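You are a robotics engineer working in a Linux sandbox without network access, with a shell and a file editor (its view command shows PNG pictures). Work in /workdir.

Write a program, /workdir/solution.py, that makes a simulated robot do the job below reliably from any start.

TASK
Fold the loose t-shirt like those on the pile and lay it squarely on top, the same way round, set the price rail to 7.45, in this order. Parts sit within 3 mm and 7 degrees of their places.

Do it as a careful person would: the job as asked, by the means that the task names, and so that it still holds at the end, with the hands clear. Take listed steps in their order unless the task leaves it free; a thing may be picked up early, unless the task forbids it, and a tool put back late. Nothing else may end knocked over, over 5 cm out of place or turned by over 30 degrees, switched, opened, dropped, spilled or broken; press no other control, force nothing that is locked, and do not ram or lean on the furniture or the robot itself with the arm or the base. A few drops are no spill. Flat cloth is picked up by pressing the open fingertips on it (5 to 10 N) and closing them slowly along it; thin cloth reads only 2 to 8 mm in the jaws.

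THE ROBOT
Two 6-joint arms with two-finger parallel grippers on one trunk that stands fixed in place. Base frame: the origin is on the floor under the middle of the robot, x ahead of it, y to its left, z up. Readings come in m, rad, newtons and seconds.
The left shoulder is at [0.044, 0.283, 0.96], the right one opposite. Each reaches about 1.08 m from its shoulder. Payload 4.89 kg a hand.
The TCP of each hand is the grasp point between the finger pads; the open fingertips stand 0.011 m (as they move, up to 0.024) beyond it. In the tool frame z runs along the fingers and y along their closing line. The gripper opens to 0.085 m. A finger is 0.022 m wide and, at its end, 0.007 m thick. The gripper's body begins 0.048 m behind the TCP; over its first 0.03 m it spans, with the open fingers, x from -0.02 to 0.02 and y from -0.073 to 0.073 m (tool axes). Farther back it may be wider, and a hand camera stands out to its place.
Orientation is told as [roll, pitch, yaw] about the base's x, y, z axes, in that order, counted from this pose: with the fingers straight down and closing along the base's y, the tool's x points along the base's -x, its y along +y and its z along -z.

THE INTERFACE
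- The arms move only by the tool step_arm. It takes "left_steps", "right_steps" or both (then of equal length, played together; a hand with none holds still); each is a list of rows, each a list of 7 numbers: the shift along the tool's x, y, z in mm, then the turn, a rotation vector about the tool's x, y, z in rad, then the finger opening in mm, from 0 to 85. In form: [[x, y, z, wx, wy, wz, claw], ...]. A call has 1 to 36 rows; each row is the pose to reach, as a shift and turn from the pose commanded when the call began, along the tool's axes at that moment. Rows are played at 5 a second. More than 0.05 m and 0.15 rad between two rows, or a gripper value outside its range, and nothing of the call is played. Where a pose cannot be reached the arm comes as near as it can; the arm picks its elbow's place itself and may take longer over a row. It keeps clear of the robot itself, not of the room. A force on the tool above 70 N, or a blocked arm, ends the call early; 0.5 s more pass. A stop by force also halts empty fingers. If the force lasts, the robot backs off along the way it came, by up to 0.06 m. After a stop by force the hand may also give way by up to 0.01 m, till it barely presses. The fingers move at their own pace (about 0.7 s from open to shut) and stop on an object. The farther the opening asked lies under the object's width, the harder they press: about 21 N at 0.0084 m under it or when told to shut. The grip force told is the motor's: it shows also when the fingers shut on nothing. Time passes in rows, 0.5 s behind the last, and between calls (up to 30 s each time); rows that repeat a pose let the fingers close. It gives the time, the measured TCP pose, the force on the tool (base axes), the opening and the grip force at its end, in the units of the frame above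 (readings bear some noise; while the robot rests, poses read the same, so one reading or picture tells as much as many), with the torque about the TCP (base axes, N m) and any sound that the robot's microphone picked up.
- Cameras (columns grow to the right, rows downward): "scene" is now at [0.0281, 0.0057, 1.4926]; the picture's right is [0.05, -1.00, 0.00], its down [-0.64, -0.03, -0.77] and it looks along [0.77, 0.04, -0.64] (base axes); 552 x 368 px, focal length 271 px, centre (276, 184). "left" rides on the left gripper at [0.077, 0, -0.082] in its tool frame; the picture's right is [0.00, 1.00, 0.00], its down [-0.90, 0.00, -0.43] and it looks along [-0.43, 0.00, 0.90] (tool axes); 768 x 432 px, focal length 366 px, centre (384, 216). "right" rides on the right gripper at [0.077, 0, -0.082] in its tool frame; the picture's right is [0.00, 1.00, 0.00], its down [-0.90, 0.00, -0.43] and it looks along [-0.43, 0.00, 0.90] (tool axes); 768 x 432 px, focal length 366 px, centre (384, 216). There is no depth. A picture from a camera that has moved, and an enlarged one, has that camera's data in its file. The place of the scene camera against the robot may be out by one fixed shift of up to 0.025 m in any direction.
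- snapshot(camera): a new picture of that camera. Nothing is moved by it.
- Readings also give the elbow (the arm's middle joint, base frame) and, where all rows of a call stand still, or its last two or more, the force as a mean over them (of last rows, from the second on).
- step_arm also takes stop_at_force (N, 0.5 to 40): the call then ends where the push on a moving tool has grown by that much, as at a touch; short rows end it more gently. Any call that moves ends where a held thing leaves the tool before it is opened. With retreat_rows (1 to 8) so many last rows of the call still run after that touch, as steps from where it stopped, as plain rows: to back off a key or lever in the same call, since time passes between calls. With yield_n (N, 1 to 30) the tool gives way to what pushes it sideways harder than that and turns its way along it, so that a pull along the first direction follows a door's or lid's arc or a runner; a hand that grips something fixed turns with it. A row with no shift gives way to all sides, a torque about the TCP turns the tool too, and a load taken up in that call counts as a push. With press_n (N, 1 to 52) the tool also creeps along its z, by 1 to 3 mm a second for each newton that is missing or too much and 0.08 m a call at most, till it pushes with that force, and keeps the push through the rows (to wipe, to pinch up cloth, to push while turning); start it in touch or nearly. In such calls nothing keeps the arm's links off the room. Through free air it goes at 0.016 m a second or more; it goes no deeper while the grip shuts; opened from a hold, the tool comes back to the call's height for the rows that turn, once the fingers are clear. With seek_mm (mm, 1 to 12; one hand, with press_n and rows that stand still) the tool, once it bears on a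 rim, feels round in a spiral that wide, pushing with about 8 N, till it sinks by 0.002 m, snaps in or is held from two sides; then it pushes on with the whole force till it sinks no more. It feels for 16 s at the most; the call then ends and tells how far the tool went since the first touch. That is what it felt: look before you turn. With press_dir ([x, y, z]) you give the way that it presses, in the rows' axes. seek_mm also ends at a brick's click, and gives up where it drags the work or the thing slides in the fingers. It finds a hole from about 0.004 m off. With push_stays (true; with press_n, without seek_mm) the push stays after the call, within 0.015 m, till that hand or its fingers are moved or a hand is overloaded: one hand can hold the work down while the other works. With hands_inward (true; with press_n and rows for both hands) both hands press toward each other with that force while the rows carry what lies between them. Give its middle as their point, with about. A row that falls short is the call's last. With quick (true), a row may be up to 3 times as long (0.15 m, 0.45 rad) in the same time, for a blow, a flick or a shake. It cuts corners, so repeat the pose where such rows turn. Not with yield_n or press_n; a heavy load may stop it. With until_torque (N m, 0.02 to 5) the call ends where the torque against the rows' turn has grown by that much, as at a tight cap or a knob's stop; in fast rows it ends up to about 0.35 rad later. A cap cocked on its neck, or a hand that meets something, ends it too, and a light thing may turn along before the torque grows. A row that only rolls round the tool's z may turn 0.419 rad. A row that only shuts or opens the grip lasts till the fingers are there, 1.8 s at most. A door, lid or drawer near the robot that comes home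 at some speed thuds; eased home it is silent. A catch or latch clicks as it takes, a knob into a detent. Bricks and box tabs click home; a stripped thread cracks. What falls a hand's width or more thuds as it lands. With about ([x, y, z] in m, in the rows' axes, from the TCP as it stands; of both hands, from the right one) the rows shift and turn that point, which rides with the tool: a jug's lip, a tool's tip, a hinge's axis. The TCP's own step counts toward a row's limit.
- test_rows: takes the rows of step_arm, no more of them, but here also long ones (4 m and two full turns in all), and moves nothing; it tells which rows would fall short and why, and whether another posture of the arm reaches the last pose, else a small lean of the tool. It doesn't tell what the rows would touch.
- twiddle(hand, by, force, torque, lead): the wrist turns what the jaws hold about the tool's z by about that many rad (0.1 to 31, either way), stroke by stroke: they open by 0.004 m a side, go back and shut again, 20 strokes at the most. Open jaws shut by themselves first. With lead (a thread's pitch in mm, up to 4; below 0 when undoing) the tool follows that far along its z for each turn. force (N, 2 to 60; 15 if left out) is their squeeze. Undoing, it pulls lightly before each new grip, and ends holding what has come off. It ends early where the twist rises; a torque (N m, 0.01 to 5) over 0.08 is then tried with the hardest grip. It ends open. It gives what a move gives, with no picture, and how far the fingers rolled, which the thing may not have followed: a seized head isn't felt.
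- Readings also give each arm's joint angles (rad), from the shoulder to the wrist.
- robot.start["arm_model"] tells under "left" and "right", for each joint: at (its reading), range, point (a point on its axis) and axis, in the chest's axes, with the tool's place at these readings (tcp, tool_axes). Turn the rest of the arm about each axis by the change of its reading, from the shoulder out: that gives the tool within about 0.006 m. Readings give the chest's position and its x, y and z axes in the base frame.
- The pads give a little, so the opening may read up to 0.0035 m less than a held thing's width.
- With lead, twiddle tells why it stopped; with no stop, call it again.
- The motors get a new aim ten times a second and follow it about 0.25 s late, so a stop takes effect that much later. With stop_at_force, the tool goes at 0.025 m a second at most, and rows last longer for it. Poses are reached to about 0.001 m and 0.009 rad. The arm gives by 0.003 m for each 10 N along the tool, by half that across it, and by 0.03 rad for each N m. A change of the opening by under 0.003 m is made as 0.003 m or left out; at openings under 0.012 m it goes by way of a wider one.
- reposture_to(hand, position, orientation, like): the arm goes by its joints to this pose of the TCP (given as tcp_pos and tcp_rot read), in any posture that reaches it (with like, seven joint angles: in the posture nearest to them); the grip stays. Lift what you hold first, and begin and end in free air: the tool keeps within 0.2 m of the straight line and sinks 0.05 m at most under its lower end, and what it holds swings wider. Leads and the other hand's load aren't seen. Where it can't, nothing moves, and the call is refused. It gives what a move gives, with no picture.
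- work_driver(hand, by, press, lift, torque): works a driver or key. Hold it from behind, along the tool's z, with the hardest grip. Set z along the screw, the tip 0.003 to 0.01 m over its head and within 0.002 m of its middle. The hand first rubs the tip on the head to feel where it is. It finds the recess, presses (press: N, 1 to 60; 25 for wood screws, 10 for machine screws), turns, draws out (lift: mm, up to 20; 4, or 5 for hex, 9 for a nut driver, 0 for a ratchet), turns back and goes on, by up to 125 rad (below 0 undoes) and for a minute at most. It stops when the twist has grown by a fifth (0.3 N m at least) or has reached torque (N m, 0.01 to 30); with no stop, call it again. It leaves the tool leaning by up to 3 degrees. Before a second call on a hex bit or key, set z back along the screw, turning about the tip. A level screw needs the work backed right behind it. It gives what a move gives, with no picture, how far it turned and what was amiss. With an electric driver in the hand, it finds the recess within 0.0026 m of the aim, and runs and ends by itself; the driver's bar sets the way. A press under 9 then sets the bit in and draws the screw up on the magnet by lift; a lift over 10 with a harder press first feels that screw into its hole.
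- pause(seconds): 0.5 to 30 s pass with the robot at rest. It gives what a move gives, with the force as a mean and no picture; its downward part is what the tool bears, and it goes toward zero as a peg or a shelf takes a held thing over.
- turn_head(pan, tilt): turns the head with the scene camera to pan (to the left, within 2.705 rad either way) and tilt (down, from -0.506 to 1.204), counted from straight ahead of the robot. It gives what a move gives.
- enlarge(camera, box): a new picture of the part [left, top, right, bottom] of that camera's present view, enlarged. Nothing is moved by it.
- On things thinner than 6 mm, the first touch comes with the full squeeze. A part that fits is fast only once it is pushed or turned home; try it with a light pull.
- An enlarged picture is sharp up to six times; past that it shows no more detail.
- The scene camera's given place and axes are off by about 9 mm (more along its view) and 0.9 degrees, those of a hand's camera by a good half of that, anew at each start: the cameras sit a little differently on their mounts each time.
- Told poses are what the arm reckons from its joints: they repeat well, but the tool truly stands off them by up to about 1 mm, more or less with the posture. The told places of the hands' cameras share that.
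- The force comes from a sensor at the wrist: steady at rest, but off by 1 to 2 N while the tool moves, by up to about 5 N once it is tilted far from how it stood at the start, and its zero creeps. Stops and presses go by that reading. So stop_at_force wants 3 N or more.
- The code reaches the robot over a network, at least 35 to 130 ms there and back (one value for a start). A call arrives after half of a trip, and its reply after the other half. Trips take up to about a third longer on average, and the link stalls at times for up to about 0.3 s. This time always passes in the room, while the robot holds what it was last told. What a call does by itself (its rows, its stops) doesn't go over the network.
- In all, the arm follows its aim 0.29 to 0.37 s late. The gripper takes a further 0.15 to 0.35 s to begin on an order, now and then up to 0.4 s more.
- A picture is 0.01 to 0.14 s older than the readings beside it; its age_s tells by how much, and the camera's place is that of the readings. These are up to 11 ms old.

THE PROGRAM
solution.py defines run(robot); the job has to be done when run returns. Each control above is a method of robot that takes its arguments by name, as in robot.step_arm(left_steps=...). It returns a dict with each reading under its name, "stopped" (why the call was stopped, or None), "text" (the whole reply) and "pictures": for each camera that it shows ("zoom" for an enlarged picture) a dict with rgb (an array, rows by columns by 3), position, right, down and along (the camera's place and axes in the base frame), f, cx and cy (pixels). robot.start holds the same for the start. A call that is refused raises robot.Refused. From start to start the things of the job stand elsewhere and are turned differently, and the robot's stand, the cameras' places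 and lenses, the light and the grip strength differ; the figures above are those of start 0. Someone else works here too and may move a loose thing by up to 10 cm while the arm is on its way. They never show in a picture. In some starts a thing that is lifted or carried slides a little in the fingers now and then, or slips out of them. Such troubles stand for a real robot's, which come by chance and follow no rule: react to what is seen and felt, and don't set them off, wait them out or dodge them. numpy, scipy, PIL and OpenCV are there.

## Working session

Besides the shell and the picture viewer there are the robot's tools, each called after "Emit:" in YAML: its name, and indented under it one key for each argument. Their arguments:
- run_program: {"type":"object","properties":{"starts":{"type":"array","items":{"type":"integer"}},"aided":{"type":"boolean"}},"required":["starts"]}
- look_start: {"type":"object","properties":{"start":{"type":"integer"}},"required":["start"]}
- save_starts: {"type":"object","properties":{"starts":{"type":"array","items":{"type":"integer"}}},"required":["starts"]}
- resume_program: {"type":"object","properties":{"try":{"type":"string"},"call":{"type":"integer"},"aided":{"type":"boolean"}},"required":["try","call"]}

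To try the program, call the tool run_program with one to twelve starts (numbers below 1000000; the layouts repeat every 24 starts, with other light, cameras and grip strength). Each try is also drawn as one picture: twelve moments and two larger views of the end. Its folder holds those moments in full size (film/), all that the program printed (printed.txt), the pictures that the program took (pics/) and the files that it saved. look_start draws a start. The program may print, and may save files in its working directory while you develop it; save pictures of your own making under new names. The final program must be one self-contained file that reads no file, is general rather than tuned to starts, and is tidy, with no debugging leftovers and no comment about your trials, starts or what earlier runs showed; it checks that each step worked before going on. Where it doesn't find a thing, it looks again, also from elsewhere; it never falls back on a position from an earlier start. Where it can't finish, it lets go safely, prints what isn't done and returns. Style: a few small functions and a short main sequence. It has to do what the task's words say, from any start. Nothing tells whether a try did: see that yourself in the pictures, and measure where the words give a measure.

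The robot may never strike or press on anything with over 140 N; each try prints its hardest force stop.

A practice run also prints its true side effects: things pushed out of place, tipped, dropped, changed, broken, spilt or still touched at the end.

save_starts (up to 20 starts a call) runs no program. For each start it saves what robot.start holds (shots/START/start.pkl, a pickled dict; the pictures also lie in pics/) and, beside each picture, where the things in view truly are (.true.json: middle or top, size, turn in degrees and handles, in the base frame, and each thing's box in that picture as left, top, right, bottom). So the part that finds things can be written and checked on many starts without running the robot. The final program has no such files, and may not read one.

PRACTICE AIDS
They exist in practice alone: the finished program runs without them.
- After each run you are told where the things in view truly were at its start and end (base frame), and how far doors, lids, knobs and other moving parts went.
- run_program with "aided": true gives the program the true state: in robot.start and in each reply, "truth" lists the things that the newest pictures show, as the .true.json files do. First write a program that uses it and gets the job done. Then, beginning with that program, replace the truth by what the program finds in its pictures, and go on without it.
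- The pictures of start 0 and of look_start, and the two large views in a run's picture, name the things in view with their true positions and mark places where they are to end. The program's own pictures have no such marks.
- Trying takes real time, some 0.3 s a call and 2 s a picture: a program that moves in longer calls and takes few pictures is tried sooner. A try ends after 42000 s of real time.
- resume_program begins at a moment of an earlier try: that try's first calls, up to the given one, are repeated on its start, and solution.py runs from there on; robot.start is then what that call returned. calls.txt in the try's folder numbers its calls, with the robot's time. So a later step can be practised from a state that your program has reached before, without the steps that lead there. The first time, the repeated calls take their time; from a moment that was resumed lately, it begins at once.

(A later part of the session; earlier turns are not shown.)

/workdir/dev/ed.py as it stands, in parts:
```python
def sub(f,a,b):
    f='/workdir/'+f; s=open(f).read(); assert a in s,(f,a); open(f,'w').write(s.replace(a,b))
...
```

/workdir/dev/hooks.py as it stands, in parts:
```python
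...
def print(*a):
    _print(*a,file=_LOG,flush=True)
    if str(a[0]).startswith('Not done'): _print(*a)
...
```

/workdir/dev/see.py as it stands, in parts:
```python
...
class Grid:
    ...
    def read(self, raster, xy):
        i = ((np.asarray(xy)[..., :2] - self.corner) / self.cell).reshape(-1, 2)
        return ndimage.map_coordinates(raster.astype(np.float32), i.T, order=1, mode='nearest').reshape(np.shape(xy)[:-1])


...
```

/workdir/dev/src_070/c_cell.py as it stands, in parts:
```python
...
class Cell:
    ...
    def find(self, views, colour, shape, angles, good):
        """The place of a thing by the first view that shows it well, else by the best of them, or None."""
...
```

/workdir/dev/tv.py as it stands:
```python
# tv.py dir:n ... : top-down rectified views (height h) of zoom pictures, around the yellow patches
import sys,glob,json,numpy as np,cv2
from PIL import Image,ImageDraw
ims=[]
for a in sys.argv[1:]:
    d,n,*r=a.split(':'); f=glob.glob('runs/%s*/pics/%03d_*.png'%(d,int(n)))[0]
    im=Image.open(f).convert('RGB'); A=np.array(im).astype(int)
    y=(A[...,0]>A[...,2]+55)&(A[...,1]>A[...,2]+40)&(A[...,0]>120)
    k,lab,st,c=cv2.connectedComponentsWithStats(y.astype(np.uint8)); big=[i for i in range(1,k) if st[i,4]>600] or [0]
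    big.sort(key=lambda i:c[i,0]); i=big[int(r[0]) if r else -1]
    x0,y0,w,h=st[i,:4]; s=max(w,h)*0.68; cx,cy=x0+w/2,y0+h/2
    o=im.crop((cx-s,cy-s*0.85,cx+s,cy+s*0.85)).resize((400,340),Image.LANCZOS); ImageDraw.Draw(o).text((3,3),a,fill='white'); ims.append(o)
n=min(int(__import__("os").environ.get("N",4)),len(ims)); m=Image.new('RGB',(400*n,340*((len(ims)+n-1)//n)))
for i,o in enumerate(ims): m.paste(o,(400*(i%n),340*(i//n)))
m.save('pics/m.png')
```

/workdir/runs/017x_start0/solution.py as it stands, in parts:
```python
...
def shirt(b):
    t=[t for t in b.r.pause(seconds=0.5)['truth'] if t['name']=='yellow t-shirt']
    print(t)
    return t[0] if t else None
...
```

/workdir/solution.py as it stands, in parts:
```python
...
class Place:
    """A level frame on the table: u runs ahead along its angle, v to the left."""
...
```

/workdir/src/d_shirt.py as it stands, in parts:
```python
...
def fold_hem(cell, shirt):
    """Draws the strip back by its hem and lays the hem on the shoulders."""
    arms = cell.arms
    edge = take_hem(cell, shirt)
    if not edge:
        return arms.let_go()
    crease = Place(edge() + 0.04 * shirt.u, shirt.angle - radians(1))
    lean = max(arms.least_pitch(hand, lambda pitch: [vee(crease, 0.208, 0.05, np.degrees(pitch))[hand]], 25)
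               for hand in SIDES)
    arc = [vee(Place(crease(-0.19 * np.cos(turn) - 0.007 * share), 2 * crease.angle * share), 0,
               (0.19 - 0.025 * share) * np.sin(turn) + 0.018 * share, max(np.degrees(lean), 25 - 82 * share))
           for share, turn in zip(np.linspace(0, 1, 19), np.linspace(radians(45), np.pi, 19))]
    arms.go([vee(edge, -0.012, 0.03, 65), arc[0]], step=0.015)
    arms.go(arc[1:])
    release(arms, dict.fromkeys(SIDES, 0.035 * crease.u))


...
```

View /workdir/pics/m.png

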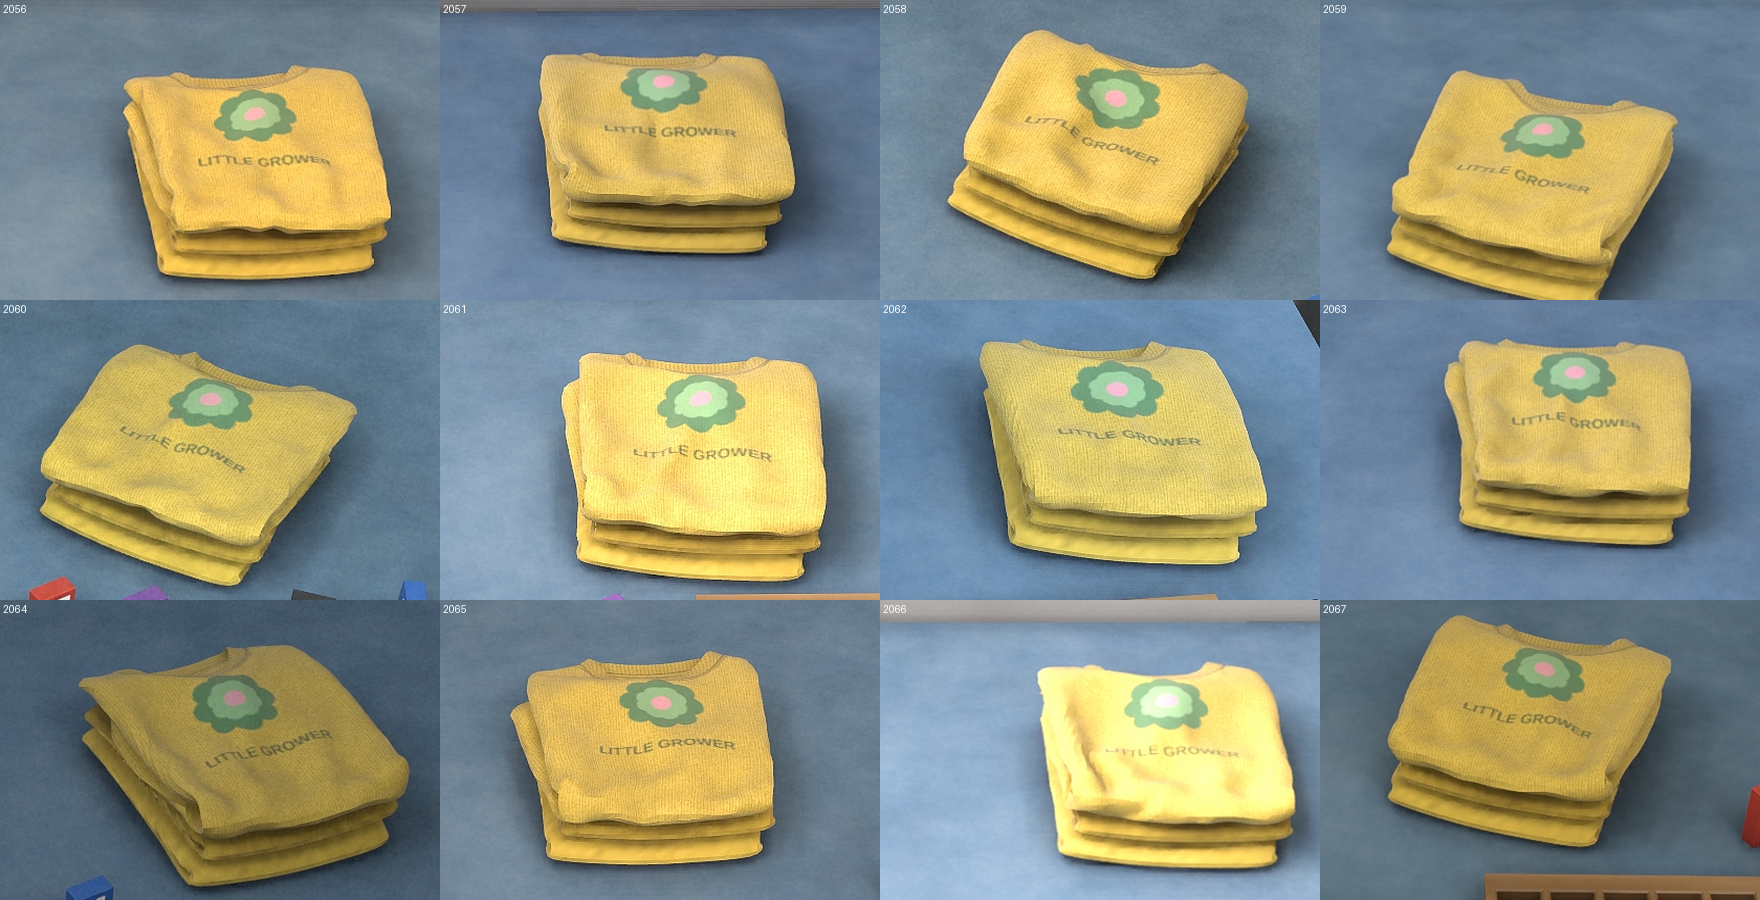

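View /workdir/pics/m2.png

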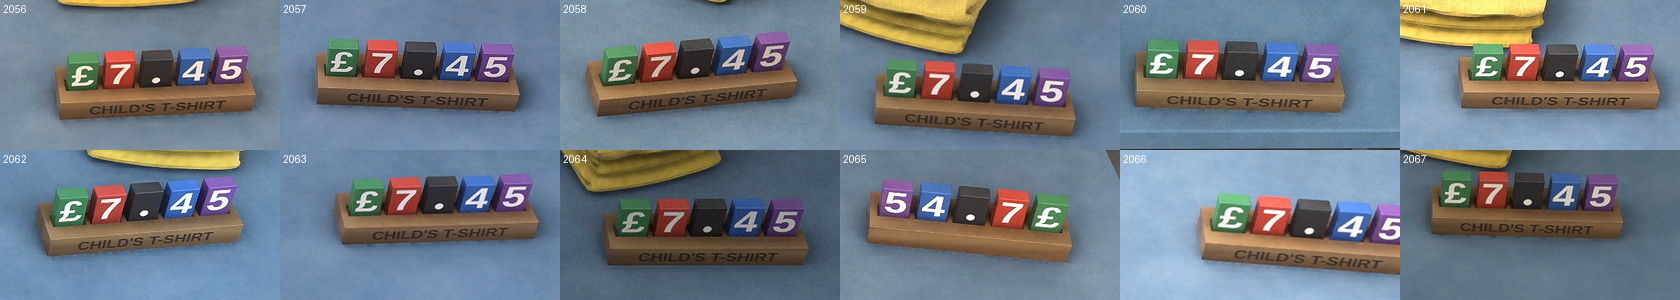

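```bash
cd /workdir && cat > dev/hb.py <<'EOF'
import glob,re,sys,json,numpy as np
pat=r'\n\s+true corners (\[\[.*?\]\]) own (\[\[.*?\]\]) neck (\[.*?\]) z'
R=[]
for d in sorted(sum([glob.glob('runs/%s*'%p) for p in sys.argv[1:]],[])):
    t=open(d+'/log.txt').read(); G=lambda m:[np.array(json.loads(x)) for x in m]
    st=re.findall(r'find_shirt -> strip[^\n]*'+pat,t); pk=re.findall(r'find_shirt -> packet[^\n]*'+pat,t); cr=re.findall(r'find_crease[^\n]*'+pat,t); la=re.findall(r'LAID '+pat,t)
    if not(st and pk and cr and la): continue
    row=[]
    for m,sg in ((st[-1],-1),(pk[0],-1),(cr[-1],1),(la[-1],1)):
        c,o,n=G(m); row+=[sg*o[0,1],sg*o[1,1],sg*n[1]]
    row+=[c[:,1].max(),c[:,1].min(),1000*float(re.search(r'sticks_out -> (\S+)',t).group(1))]
    R.append(row); print(d[5:8],d[-4:],' | '.join(' '.join('%4d'%x for x in row[i:i+3]) for i in range(0,15,3)))
R=np.array(R); 
for f in (np.mean,np.std): print('%8s'%f.__name__,' | '.join(' '.join('%4d'%round(x) for x in f(R,0)[i:i+3]) for i in range(0,15,3)))
off=lambda k:(R[:,3*k]+R[:,3*k+1])/2-R[:,3*k+2]
print('hem-neck',[ '%.0f+-%.0f'%(off(k).mean(),off(k).std()) for k in range(4)],'corr with laid',[round(np.corrcoef(off(k),off(3))[0,1],2) for k in range(3)])
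EOF
echo "(v toward the pile's left)  strip hemL hemR neck | packet | turned | laid | left right out"; python3 dev/hb.py 061 062 067; python3 dev/tv.py $(python3 - <<'EOF'
import glob,json
out=[]
for s in (2065,2061,2063,2062):
    d='runs/070_start%d'%s; R=[l.split() for l in open(d+'/calls.txt')]; q=''.join('e' if r[-1]=='enlarge' else 'm' if r[-1]=='step_arm' else 'o' for r in R)
    looks=[i for i,c in enumerate(q) if c!='m' and R[i][-1] in('enlarge','snapshot')]
    fs=sorted(glob.glob(d+'/pics/*.json'),key=lambda f:int(f.split('/')[-1].split('_')[0]))[3:]
    i=q.find('mmmmmmme'); j=q.find('eeemmemmme')
    i=[k for k in range(j) if q.startswith('mmmmmmme',k)][-1]+7
    for k in (i,j+2): out.append('070_start%d:%s:0'%(s,fs[looks.index(k)].split('/')[-1][:3]))
print(*out)
EOF
)
```

```text
(v toward the pile's left)  strip hemL hemR neck | packet | turned | laid | left right out
061 2014   19  -28   12 |   23  -24   13 |    8  -36   -1 |   33  -32    5 |   93  -89    5
061 2018   26  -17    8 |   29  -15   -4 |   18  -26  -13 |   63  -40  -11 |   88 -102   17
061 2022   19  -27   11 |   26  -23    9 |    5  -38   -8 |   61  -59  -14 |   86 -105   12
061 2034    9  -17    3 |   15  -10    2 |    1  -25  -12 |   36  -49    1 |   91  -91    7
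061 2035   28  -20    6 |   27  -26    7 |   14  -34   -4 |   60  -33    0 |   99 -100   10
061 2036   15  -20   10 |   24  -10    2 |    7  -20  -11 |   42  -13   -3 |   83  -92    5
061 2040   13  -20    3 |   19  -13    0 |    8  -21   -8 |   39  -27  -10 |   92  -98    7
061 2043   21  -12    6 |    6  -30   -4 |   27  -13   18 |   49  -24   10 |   90  -92   11
062 2018   27  -24    9 |   34  -18    0 |   33  -18    0 |   50  -34   -3 |   88  -93    6
062 2034   24  -18   11 |   36   -8    7 |   23  -22   -6 |   69  -26   15 |  103  -83   10
062 2035   21  -16   13 |   27  -12   13 |   15  -25    1 |   61  -16    6 |   95  -95   12
062 2036   31  -22    5 |   38  -20   -1 |   32  -23   -6 |   77  -39  -12 |   89 -103   10
062 2040   17  -18    6 |   28  -12    2 |    6  -30  -16 |   75  -22   -3 |   95  -97   11
062 2043   23  -20    4 |   13  -32   -1 |   27  -11   14 |   73  -28   18 |  106  -81   12
067 2022   17  -23   13 |   22  -21   10 |    7  -32   -4 |   65  -27   -4 |   95  -95    6
067 2034   30  -25   13 |   35  -20    7 |   39  -14   11 |   84  -41   -3 |   87 -105   15
067 2035   27  -25    8 |   28  -29    9 |   29  -27   12 |   75  -44    5 |  110  -96   14
067 2036   23  -26    7 |   29  -21    5 |   18  -31   -4 |   85  -36    6 |  105  -94   11
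067 2046   15  -20   14 |   29  -11    7 |   19  -26   -2 |   73  -42    1 |  100  -99    8
067 2048   14  -22    9 |   23  -10    6 |    6  -26   -8 |   56  -33    1 |   98  -91    9
067 2050   15  -13    3 |   19   -9   11 |    0  -30   -8 |   82  -48  -10 |   87 -102   11
067 2052   12  -23    6 |   19  -15    4 |   26  -10   12 |   77  -27    5 |  104  -97   10
    mean   20  -21    8 |   25  -18    5 |   17  -24   -2 |   63  -34    0 |   95  -95   10
     std    6    4    3 |    8    7    5 |   11    8    9 |   15   11    8 |    7    6    3
hem-neck ['-8+-5', '-1+-7', '-2+-7', '15+-10'] corr with laid [np.float64(0.13), np.float64(0.38), np.float64(0.38)]
```

View /workdir/pics/m.png

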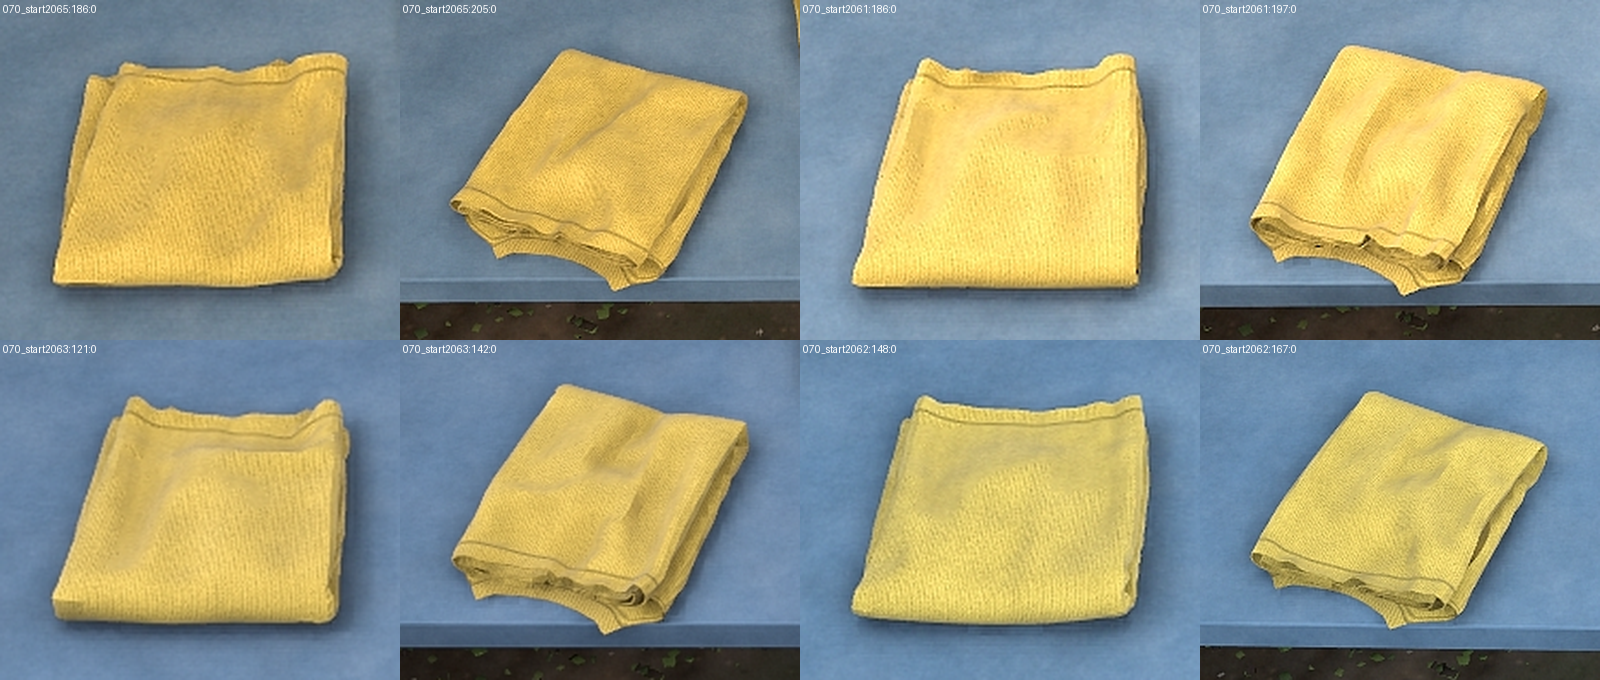

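```bash
cd /workdir && python3 - <<'EOF'
import sys; sys.path.insert(0,'dev')
from ed import *
sub('src/d_shirt.py',"crease = Place(edge() + 0.04 * shirt.u, shirt.angle - radians(1))","crease = Place(edge() + 0.04 * shirt.u, shirt.angle)")
EOF
bash dev/build.sh && awk 'length>120' solution.py; cp solution.py dev/final_071.py; rm -rf dev/src_071; cp -r src dev/src_071; diff dev/final_070.py solution.py
```

```text
651c651
<     crease = Place(edge() + 0.04 * shirt.u, shirt.angle - radians(1))
---
>     crease = Place(edge() + 0.04 * shirt.u, shirt.angle)
```

Emit:
run_program:
  starts: [2070,2072,2076,2077,2079,2082,2085,2087,2089,2090,2091,2092]

```text
start 2070: the program ran to its end; ended at 620 s after 316 calls; force stops 0; side effects: none; picture: runs/071_start2070/film.png
truly, at the start (base frame, m): yellow t-shirt middle [0.875, 0.258, 0.742], its own corners (two of the hem, then the upper outer ends) [[0.638, 0.099, 0.742], [0.649, 0.431, 0.742], [0.998, 0.506, 0.743], [0.982, 0.002, 0.743]], the middle of its top edge [1.078, 0.251, 0.742], 100% lying open; price rail middle [0.72, -0.26, 0.753], turned -90.0 degrees; green pound tile middle [0.798, -0.356, 0.766], turned 6.0 degrees; red seven tile middle [0.659, -0.167, 0.766], turned -165.0 degrees; black point tile middle [0.837, -0.005, 0.766], turned 168.0 degrees; blue four tile middle [0.633, -0.011, 0.766], turned -42.0 degrees; purple five tile middle [0.77, -0.104, 0.766], turned -11.0 degrees
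truly, at the end (base frame, m): yellow t-shirt middle [0.965, -0.289, 0.796], its own corners (two of the hem, then the upper outer ends) [[1.064, -0.241, 0.786], [1.042, -0.315, 0.791], [1.017, -0.289, 0.793], [1.017, -0.304, 0.805]], the middle of its top edge [1.076, -0.29, 0.783], 28% lying open; price rail middle [0.72, -0.255, 0.753], turned -90.0 degrees; green pound tile middle [0.721, -0.179, 0.779], turned 90.0 degrees; red seven tile middle [0.72, -0.217, 0.779], turned -90.0 degrees; black point tile middle [0.719, -0.255, 0.779], turned -90.0 degrees; blue four tile middle [0.719, -0.292, 0.779], turned 90.0 degrees; purple five tile middle [0.72, -0.331, 0.779], turned 90.0 degrees; blue seed tube middle [0.736, -0.85, 0.769], turned -90.0 degrees; soil tamper middle [0.803, -0.85, 0.775], turned -90.0 degrees

start 2072: the program ran to its end; ended at 768 s after 396 calls; force stops 0; side effects: none; picture: runs/071_start2072/film.png
truly, at the start (base frame, m): yellow t-shirt middle [0.87, 0.253, 0.742], its own corners (two of the hem, then the upper outer ends) [[0.645, 0.077, 0.742], [0.632, 0.41, 0.742], [0.975, 0.51, 0.743], [0.995, 0.005, 0.743]], the middle of its top edge [1.073, 0.261, 0.742], 100% lying open; price rail middle [0.704, -0.263, 0.753], turned -90.0 degrees; green pound tile middle [0.645, -0.245, 0.766], turned -99.0 degrees; red seven tile middle [0.788, -0.01, 0.766], turned -168.0 degrees; black point tile middle [0.816, -0.098, 0.766], turned 73.0 degrees; blue four tile middle [0.653, -0.083, 0.766], turned 175.0 degrees; purple five tile middle [0.747, -0.12, 0.766], turned 167.0 degrees; folded yellow t-shirt middle [0.915, -0.29, 0.771], turned -75.0 degrees; folded yellow t-shirt middle [0.914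, -0.281, 0.75], turned -78.0 degrees
truly, at the end (base frame, m): yellow t-shirt middle [0.9, -0.301, 0.796], its own corners (two of the hem, then the upper outer ends) [[0.986, -0.236, 0.79], [0.986, -0.313, 0.79], [0.955, -0.293, 0.79], [0.94, -0.315, 0.803]], the middle of its top edge [1.013, -0.275, 0.783], 29% lying open; price rail middle [0.701, -0.258, 0.753], turned -91.0 degrees; green pound tile middle [0.703, -0.183, 0.779], turned -91.0 degrees; red seven tile middle [0.702, -0.22, 0.779], turned -91.0 degrees; black point tile middle [0.701, -0.258, 0.779], turned 89.0 degrees; blue four tile middle [0.701, -0.296, 0.779], turned -91.0 degrees; purple five tile middle [0.699, -0.334, 0.779], turned -91.0 degrees; blue seed tube middle [0.736, -0.85, 0.769], turned -90.0 degrees; soil tamper middle [0.803, -0.85, 0.775], turned -90.0 degrees; dust blower middle [0.736, -0.916, 0.782], turned -90.0 degrees

start 2076: the program ran to its end; ended at 567 s after 278 calls; force stops 0; side effects: none; picture: runs/071_start2076/film.png
truly, at the start (base frame, m): yellow t-shirt middle [0.843, 0.176, 0.742], its own corners (two of the hem, then the upper outer ends) [[0.618, 0.001, 0.742], [0.606, 0.334, 0.742], [0.949, 0.432, 0.743], [0.967, -0.072, 0.743]], the middle of its top edge [1.046, 0.183, 0.742], 100% lying open; price rail middle [0.72, -0.26, 0.753], turned -90.0 degrees; green pound tile middle [0.633, -0.181, 0.766], turned 94.0 degrees; red seven tile middle [0.772, -0.465, 0.766], turned 119.0 degrees; black point tile middle [0.817, -0.025, 0.766], turned 176.0 degrees; blue four tile middle [0.715, -0.391, 0.766], turned 142.0 degrees; purple five tile middle [0.779, -0.3, 0.766], turned -172.0 degrees
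truly, at the end (base frame, m): yellow t-shirt middle [0.972, -0.255, 0.796], its own corners (two of the hem, then the upper outer ends) [[1.022, -0.161, 0.785], [1.051, -0.269, 0.786], [1.027, -0.254, 0.792], [1.029, -0.252, 0.803]], the middle of its top edge [1.086, -0.216, 0.783], 31% lying open; price rail middle [0.719, -0.26, 0.753], turned -90.0 degrees; green pound tile middle [0.719, -0.183, 0.779], turned 90.0 degrees; red seven tile middle [0.719, -0.222, 0.779], turned -90.0 degrees; black point tile middle [0.719, -0.26, 0.779], turned -90.0 degrees; blue four tile middle [0.719, -0.298, 0.779], turned -90.0 degrees; purple five tile middle [0.719, -0.335, 0.779], turned -89.0 degrees; blue seed tube middle [0.736, -0.85, 0.769], turned -90.0 degrees; soil tamper middle [0.803, -0.85, 0.775], turned -90.0 degrees

start 2077: the program ran to its end; ended at 473 s after 230 calls; force stops 0; side effects: none; picture: runs/071_start2077/film.png
truly, at the start (base frame, m): yellow t-shirt middle [0.874, 0.231, 0.742], its own corners (two of the hem, then the upper outer ends) [[0.67, 0.031, 0.742], [0.62, 0.36, 0.742], [0.949, 0.498, 0.743], [1.026, -0.001, 0.743]], the middle of its top edge [1.074, 0.262, 0.742], 100% lying open; price rail middle [0.72, -0.26, 0.753], turned -90.0 degrees; green pound tile middle [0.654, -0.213, 0.766], turned -124.0 degrees; red seven tile middle [0.671, -0.123, 0.766], turned -55.0 degrees; black point tile middle [0.713, -0.069, 0.766], turned -19.0 degrees; blue four tile middle [0.682, -0.394, 0.766], turned -34.0 degrees; purple five tile middle [0.619, -0.337, 0.766], turned 92.0 degrees
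truly, at the end (base frame, m): yellow t-shirt middle [0.964, -0.2, 0.795], its own corners (two of the hem, then the upper outer ends) [[1.074, -0.172, 0.786], [1.032, -0.261, 0.789], [1.013, -0.233, 0.792], [1.018, -0.227, 0.806]], the middle of its top edge [1.074, -0.24, 0.783], 29% lying open; price rail middle [0.722, -0.258, 0.753], turned -90.0 degrees; green pound tile middle [0.723, -0.181, 0.779], turned -90.0 degrees; red seven tile middle [0.722, -0.22, 0.779], turned 90.0 degrees; black point tile middle [0.722, -0.257, 0.779], turned 90.0 degrees; blue four tile middle [0.722, -0.295, 0.779], turned 90.0 degrees; purple five tile middle [0.721, -0.333, 0.779], turned 90.0 degrees; blue seed tube middle [0.736, -0.85, 0.769], turned -90.0 degrees; soil tamper middle [0.803, -0.85, 0.775], turned -90.0 degrees

start 2079: the program ran to its end; ended at 512 s after 261 calls; force stops 0; side effects: none; picture: runs/071_start2079/film.png
truly, at the start (base frame, m): yellow t-shirt middle [0.874, 0.31, 0.742], its own corners (two of the hem, then the upper outer ends) [[0.643, 0.143, 0.742], [0.643, 0.476, 0.742], [0.989, 0.562, 0.743], [0.989, 0.057, 0.743]], the middle of its top edge [1.077, 0.31, 0.742], 100% lying open; price rail middle [0.719, -0.158, 0.753], turned -86.0 degrees; green pound tile middle [0.641, -0.233, 0.766], turned -137.0 degrees; red seven tile middle [0.731, 0.126, 0.766], turned 157.0 degrees; black point tile middle [0.698, -0.352, 0.766], turned -158.0 degrees; blue four tile middle [0.651, -0.133, 0.766], turned 21.0 degrees; purple five tile middle [0.78, 0.065, 0.766], turned -86.0 degrees
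truly, at the end (base frame, m): yellow t-shirt middle [0.908, -0.106, 0.795], its own corners (two of the hem, then the upper outer ends) [[0.984, -0.068, 0.789], [0.988, -0.138, 0.789], [0.974, -0.134, 0.795], [0.949, -0.119, 0.803]], the middle of its top edge [1.03, -0.094, 0.783], 29% lying open; price rail middle [0.717, -0.154, 0.753], turned -86.0 degrees; green pound tile middle [0.712, -0.078, 0.779], turned -87.0 degrees; red seven tile middle [0.715, -0.115, 0.779], turned -86.0 degrees; black point tile middle [0.717, -0.153, 0.779], turned -86.0 degrees; blue four tile middle [0.72, -0.191, 0.779], turned 94.0 degrees; purple five tile middle [0.722, -0.23, 0.779], turned -86.0 degrees; blue seed tube middle [0.736, -0.75, 0.769], turned -90.0 degrees; soil tamper middle [0.803, -0.75, 0.775], turned -90.0 degrees; dust blower middle [0.736, -0.816, 0.782], turned -90.0 degrees; purple seed tube middle [0.669, -0.882, 0.769], turned -90.0 degrees; yellow seed tube middle [0.803, -0.816, 0.769], turned -90.0 degrees; red seed tube middle [0.736, -0.882, 0.769], turned -90.0 degrees

start 2082: the program ran to its end; ended at 606 s after 306 calls; force stops 0; side effects: none; picture: runs/071_start2082/film.png
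truly, at the start (base frame, m): yellow t-shirt middle [0.877, 0.276, 0.742], its own corners (two of the hem, then the upper outer ends) [[0.632, 0.13, 0.742], [0.661, 0.462, 0.742], [1.013, 0.518, 0.743], [0.97, 0.015, 0.743]], the middle of its top edge [1.079, 0.259, 0.742], 100% lying open; price rail middle [0.688, -0.239, 0.753], turned -82.0 degrees; green pound tile middle [0.615, -0.188, 0.766], turned 96.0 degrees; red seven tile middle [0.658, 0.014, 0.766], turned 24.0 degrees; black point tile middle [0.62, -0.302, 0.766], turned -112.0 degrees; blue four tile middle [0.731, -0.015, 0.766], turned -138.0 degrees; purple five tile middle [0.768, -0.471, 0.766], turned 59.0 degrees
truly, at the end (base frame, m): yellow t-shirt middle [0.959, -0.256, 0.797], its own corners (two of the hem, then the upper outer ends) [[1.056, -0.269, 0.789], [1.025, -0.319, 0.787], [0.995, -0.276, 0.792], [0.986, -0.288, 0.817]], the middle of its top edge [1.051, -0.306, 0.783], 27% lying open; price rail middle [0.69, -0.241, 0.753], turned -82.0 degrees; green pound tile middle [0.679, -0.165, 0.779], turned 98.0 degrees; red seven tile middle [0.685, -0.203, 0.779], turned 98.0 degrees; black point tile middle [0.69, -0.24, 0.779], turned -81.0 degrees; blue four tile middle [0.695, -0.279, 0.779], turned -82.0 degrees; purple five tile middle [0.701, -0.316, 0.779], turned 98.0 degrees; blue seed tube middle [0.736, -0.85, 0.769], turned -90.0 degrees; soil tamper middle [0.803, -0.85, 0.775], turned -90.0 degrees

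start 2085: the program ran to its end; ended at 549 s after 284 calls; force stops 0; side effects: none; picture: runs/071_start2085/film.png
truly, at the start (base frame, m): yellow t-shirt middle [0.885, 0.318, 0.742], its own corners (two of the hem, then the upper outer ends) [[0.654, 0.151, 0.742], [0.654, 0.484, 0.742], [0.999, 0.57, 0.743], [1.0, 0.065, 0.743]], the middle of its top edge [1.088, 0.318, 0.742], 100% lying open; price rail middle [0.717, -0.239, 0.753], turned -90.0 degrees; green pound tile middle [0.628, -0.001, 0.766], turned -1.0 degrees; red seven tile middle [0.633, -0.224, 0.766], turned 69.0 degrees; black point tile middle [0.751, -0.397, 0.766], turned 72.0 degrees; blue four tile middle [0.66, -0.057, 0.766], turned -143.0 degrees; purple five tile middle [0.745, -0.008, 0.766], turned 143.0 degrees; folded yellow t-shirt middle [0.898, -0.158, 0.771], turned -94.0 degrees; folded yellow t-shirt middle [0.896, -0.158, 0.75], turned -97.0 degrees
truly, at the end (base frame, m): yellow t-shirt middle [0.889, -0.148, 0.796], its own corners (two of the hem, then the upper outer ends) [[0.989, -0.102, 0.792], [0.96, -0.194, 0.792], [0.949, -0.16, 0.792], [0.938, -0.146, 0.796]], the middle of its top edge [1.005, -0.155, 0.783], 29% lying open; price rail middle [0.717, -0.236, 0.753], turned -90.0 degrees; green pound tile middle [0.717, -0.16, 0.779], turned 90.0 degrees; red seven tile middle [0.717, -0.198, 0.779], turned 90.0 degrees; black point tile middle [0.716, -0.235, 0.779], turned 90.0 degrees; blue four tile middle [0.717, -0.274, 0.779], turned -90.0 degrees; purple five tile middle [0.717, -0.311, 0.779], turned -89.0 degrees; blue seed tube middle [0.736, -0.8, 0.769], turned -90.0 degrees; soil tamper middle [0.803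, -0.8, 0.775], turned -90.0 degrees; dust blower middle [0.736, -0.866, 0.782], turned -90.0 degrees; purple seed tube middle [0.669, -0.932, 0.769], turned -90.0 degrees; yellow seed tube middle [0.803, -0.866, 0.769], turned -90.0 degrees

start 2087: the program ran to its end; ended at 479 s after 248 calls; force stops 0; side effects: none; picture: runs/071_start2087/film.png
truly, at the start (base frame, m): yellow t-shirt middle [0.867, 0.262, 0.742], its own corners (two of the hem, then the upper outer ends) [[0.657, 0.069, 0.742], [0.617, 0.399, 0.742], [0.951, 0.526, 0.743], [1.011, 0.025, 0.743]], the middle of its top edge [1.068, 0.286, 0.742], 100% lying open; price rail middle [0.717, -0.274, 0.753], turned -87.0 degrees; green pound tile middle [0.692, -0.133, 0.766], turned 173.0 degrees; red seven tile middle [0.634, -0.241, 0.766], turned 55.0 degrees; black point tile middle [0.733, -0.415, 0.766], turned -149.0 degrees; blue four tile middle [0.772, -0.265, 0.766], turned 85.0 degrees; purple five tile middle [0.645, -0.388, 0.766], turned -98.0 degrees
truly, at the end (base frame, m): yellow t-shirt middle [0.983, -0.184, 0.795], its own corners (two of the hem, then the upper outer ends) [[1.068, -0.167, 0.795], [1.063, -0.212, 0.789], [1.047, -0.173, 0.794], [1.021, -0.202, 0.806]], the middle of its top edge [1.103, -0.181, 0.783], 29% lying open; price rail middle [0.717, -0.275, 0.753], turned -87.0 degrees; green pound tile middle [0.713, -0.199, 0.779], turned -87.0 degrees; red seven tile middle [0.715, -0.236, 0.779], turned 93.0 degrees; black point tile middle [0.717, -0.275, 0.779], turned -87.0 degrees; blue four tile middle [0.719, -0.312, 0.779], turned 93.0 degrees; purple five tile middle [0.721, -0.351, 0.779], turned -87.0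 degrees; blue seed tube middle [0.736, -0.85, 0.769], turned -90.0 degrees; soil tamper middle [0.803, -0.85, 0.775], turned -90.0 degrees

start 2089: the program ran to its end; ended at 561 s after 300 calls; force stops 0; side effects: none; picture: runs/071_start2089/film.png
truly, at the start (base frame, m): yellow t-shirt middle [0.928, 0.319, 0.742], its own corners (two of the hem, then the upper outer ends) [[0.674, 0.19, 0.742], [0.725, 0.519, 0.742], [1.08, 0.55, 0.743], [1.003, 0.052, 0.743]], the middle of its top edge [1.129, 0.288, 0.742], 100% lying open; price rail middle [0.69, -0.257, 0.753], turned 82.0 degrees; green pound tile middle [0.7, 0.069, 0.766], turned 41.0 degrees; red seven tile middle [0.726, 0.003, 0.766], turned 164.0 degrees; black point tile middle [0.778, -0.089, 0.766], turned 19.0 degrees; blue four tile middle [0.706, -0.083, 0.766], turned -57.0 degrees; purple five tile middle [0.635, -0.063, 0.766], turned 136.0 degrees; folded yellow t-shirt middle [0.959, -0.079, 0.771], turned -85.0 degrees; folded yellow t-shirt middle [0.96, -0.074, 0.75], turned -88.0 degrees
truly, at the end (base frame, m): yellow t-shirt middle [0.939, -0.064, 0.796], its own corners (two of the hem, then the upper outer ends) [[1.018, -0.019, 0.788], [1.03, -0.105, 0.789], [0.982, -0.059, 0.798], [0.99, -0.066, 0.804]], the middle of its top edge [1.055, -0.067, 0.783], 29% lying open; price rail middle [0.688, -0.254, 0.753], turned 81.0 degrees; green pound tile middle [0.676, -0.329, 0.779], turned 82.0 degrees; red seven tile middle [0.682, -0.291, 0.779], turned -99.0 degrees; black point tile middle [0.687, -0.254, 0.779], turned 81.0 degrees; blue four tile middle [0.693, -0.216, 0.779], turned 81.0 degrees; purple five tile middle [0.7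, -0.178, 0.779], turned -99.0 degrees; blue seed tube middle [0.736, -0.75, 0.769], turned -90.0 degrees; soil tamper middle [0.803, -0.75, 0.775], turned -90.0 degrees; dust blower middle [0.736, -0.816, 0.782], turned -90.0 degrees; purple seed tube middle [0.669, -0.882, 0.769], turned -90.0 degrees; yellow seed tube middle [0.803, -0.816, 0.769], turned -90.0 degrees; red seed tube middle [0.736, -0.882, 0.769], turned -90.0 degrees

start 2090: the program ran to its end; ended at 532 s after 273 calls; force stops 0; side effects: none; picture: runs/071_start2090/film.png
truly, at the start (base frame, m): yellow t-shirt middle [0.891, 0.198, 0.742], its own corners (two of the hem, then the upper outer ends) [[0.657, 0.035, 0.742], [0.662, 0.368, 0.742], [1.01, 0.448, 0.743], [1.002, -0.057, 0.743]], the middle of its top edge [1.094, 0.194, 0.742], 100% lying open; price rail middle [0.715, -0.324, 0.753], turned -97.0 degrees; green pound tile middle [0.675, -0.054, 0.766], turned -147.0 degrees; red seven tile middle [0.695, -0.152, 0.766], turned 82.0 degrees; black point tile middle [0.653, -0.463, 0.766], turned 44.0 degrees; blue four tile middle [0.631, -0.044, 0.766], turned 72.0 degrees; purple five tile middle [0.649, -0.337, 0.766], turned -95.0 degrees; folded yellow t-shirt middle [1.01, -0.226, 0.771], turned -92.0 degrees; folded yellow t-shirt middle [1.008, -0.225, 0.75], turned -95.0 degrees
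truly, at the end (base frame, m): yellow t-shirt middle [0.998, -0.232, 0.795], its own corners (two of the hem, then the upper outer ends) [[1.084, -0.197, 0.787], [1.07, -0.257, 0.797], [1.053, -0.225, 0.789], [1.043, -0.255, 0.799]], the middle of its top edge [1.115, -0.248, 0.783], 29% lying open; price rail middle [0.714, -0.324, 0.753], turned -96.0 degrees; green pound tile middle [0.722, -0.248, 0.779], turned -97.0 degrees; red seven tile middle [0.717, -0.285, 0.779], turned 84.0 degrees; black point tile middle [0.713, -0.324, 0.779], turned 83.0 degrees; blue four tile middle [0.709, -0.361, 0.779], turned 84.0 degrees; purple five tile middle [0.705, -0.399, 0.779], turned -96.0 degrees; blue seed tube middle [0.736, -0.9, 0.769], turned -90.0 degrees

start 2091: the program ran to its end; ended at 547 s after 293 calls; force stops 0; side effects: none; picture: runs/071_start2091/film.png
truly, at the start (base frame, m): yellow t-shirt middle [0.959, 0.345, 0.742], its own corners (two of the hem, then the upper outer ends) [[0.709, 0.207, 0.742], [0.749, 0.538, 0.742], [1.104, 0.582, 0.743], [1.043, 0.081, 0.743]], the middle of its top edge [1.161, 0.32, 0.742], 100% lying open; price rail middle [0.77, -0.16, 0.753], turned -90.0 degrees; green pound tile middle [0.691, -0.195, 0.766], turned 0.0 degrees; red seven tile middle [0.714, -0.028, 0.766], turned -56.0 degrees; black point tile middle [0.698, -0.274, 0.766], turned -115.0 degrees; blue four tile middle [0.707, -0.133, 0.766], turned -127.0 degrees; purple five tile middle [0.811, 0.099, 0.766], turned -137.0 degrees
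truly, at the end (base frame, m): yellow t-shirt middle [0.971, -0.094, 0.795], its own corners (two of the hem, then the upper outer ends) [[1.067, -0.078, 0.788], [1.048, -0.159, 0.788], [1.022, -0.108, 0.794], [1.007, -0.122, 0.804]], the middle of its top edge [1.08, -0.126, 0.783], 29% lying open; price rail middle [0.77, -0.16, 0.753], turned -90.0 degrees; green pound tile middle [0.77, -0.084, 0.779], turned 89.0 degrees; red seven tile middle [0.77, -0.122, 0.779], turned 90.0 degrees; black point tile middle [0.77, -0.16, 0.779], turned -90.0 degrees; blue four tile middle [0.77, -0.198, 0.779], turned -91.0 degrees; purple five tile middle [0.77, -0.236, 0.779], turned 90.0 degrees; blue seed tube middle [0.786, -0.75, 0.769], turned -90.0 degrees; dust blower middle [0.786, -0.816, 0.782], turned -90.0 degrees; soil tamper middle [0.853, -0.75, 0.775], turned -90.0 degrees; purple seed tube middle [0.719, -0.882, 0.769], turned -90.0 degrees; yellow seed tube middle [0.853, -0.816, 0.769], turned -90.0 degrees

start 2092: the program ran to its end; ended at 473 s after 233 calls; force stops 0; side effects: none; picture: runs/071_start2092/film.png
truly, at the start (base frame, m): yellow t-shirt middle [0.87, 0.229, 0.742], its own corners (two of the hem, then the upper outer ends) [[0.641, 0.059, 0.742], [0.636, 0.392, 0.742], [0.981, 0.483, 0.743], [0.989, -0.022, 0.743]], the middle of its top edge [1.073, 0.232, 0.742], 100% lying open; price rail middle [0.699, -0.239, 0.753], turned -87.0 degrees; green pound tile middle [0.635, -0.165, 0.766], turned 38.0 degrees; red seven tile middle [0.624, -0.299, 0.766], turned -43.0 degrees; black point tile middle [0.667, -0.406, 0.766], turned -137.0 degrees; blue four tile middle [0.664, -0.105, 0.766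], turned 39.0 degrees; purple five tile middle [0.619, -0.372, 0.766], turned 88.0 degrees
truly, at the end (base frame, m): yellow t-shirt middle [0.892, -0.213, 0.794], its own corners (two of the hem, then the upper outer ends) [[0.983, -0.186, 0.786], [0.962, -0.268, 0.79], [0.94, -0.218, 0.787], [0.938, -0.241, 0.796]], the middle of its top edge [1.006, -0.248, 0.783], 30% lying open; price rail middle [0.695, -0.238, 0.753], turned -87.0 degrees; green pound tile middle [0.691, -0.162, 0.779], turned 93.0 degrees; red seven tile middle [0.693, -0.2, 0.779], turned 93.0 degrees; black point tile middle [0.696, -0.238, 0.779], turned -87.0 degrees; blue four tile middle [0.697, -0.276, 0.779], turned 93.0 degrees; purple five tile middle [0.7, -0.314, 0.779], turned 95.0 degrees; blue seed tube middle [0.736, -0.85, 0.769], turned -90.0 degrees; soil tamper middle [0.803, -0.85, 0.775], turned -90.0 degrees
```

```bash
cd /workdir && cmp solution.py dev/final_071.py && echo same && ls runs | tail -20 && cat dev/ends.py && python3 dev/ends.py runs/071*
```

```text
same
070_start2060
070_start2061
070_start2062
070_start2063
070_start2064
070_start2065
070_start2066
070_start2067
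071_start2070
071_start2072
071_start2076
071_start2077
071_start2079
071_start2082
071_start2085
071_start2087
071_start2089
071_start2090
071_start2091
071_start2092
# ends.py dirs: pics/m.png = the last close views of the pile, pics/m2.png = of the rail
import glob,json,sys
from PIL import Image,ImageDraw
ds=sys.argv[1:]
for name,pick,W,H,n in (('m',0,440,300,4),('m2',-1,280,150,6)):
    m=Image.new('RGB',(W*n,H*((len(ds)+n-1)//n)))
    for i,d in enumerate(ds):
        fs=sorted(glob.glob(d+'/pics/*zoom.json'),key=lambda f:int(f.split('/')[-1].split('_')[0]))
        F=[json.load(open(f))['f'] for f in fs]; close=[f for f,x in zip(fs,F) if x>0.95*max(F)]
        im=Image.open(close[pick][:-4]+'png'); w,h=im.size
        im=im.crop((w*0.12,0,w*0.88,h*0.8) if pick==0 else (w*0.15,h*0.12,w*0.88,h*0.72)).resize((W,H),Image.LANCZOS); ImageDraw.Draw(im).text((3,3),d[-4:],fill='white'); m.paste(im,(W*(i%n),H*(i//n)))
    m.save('/workdir/pics/%s.png'%name)
```

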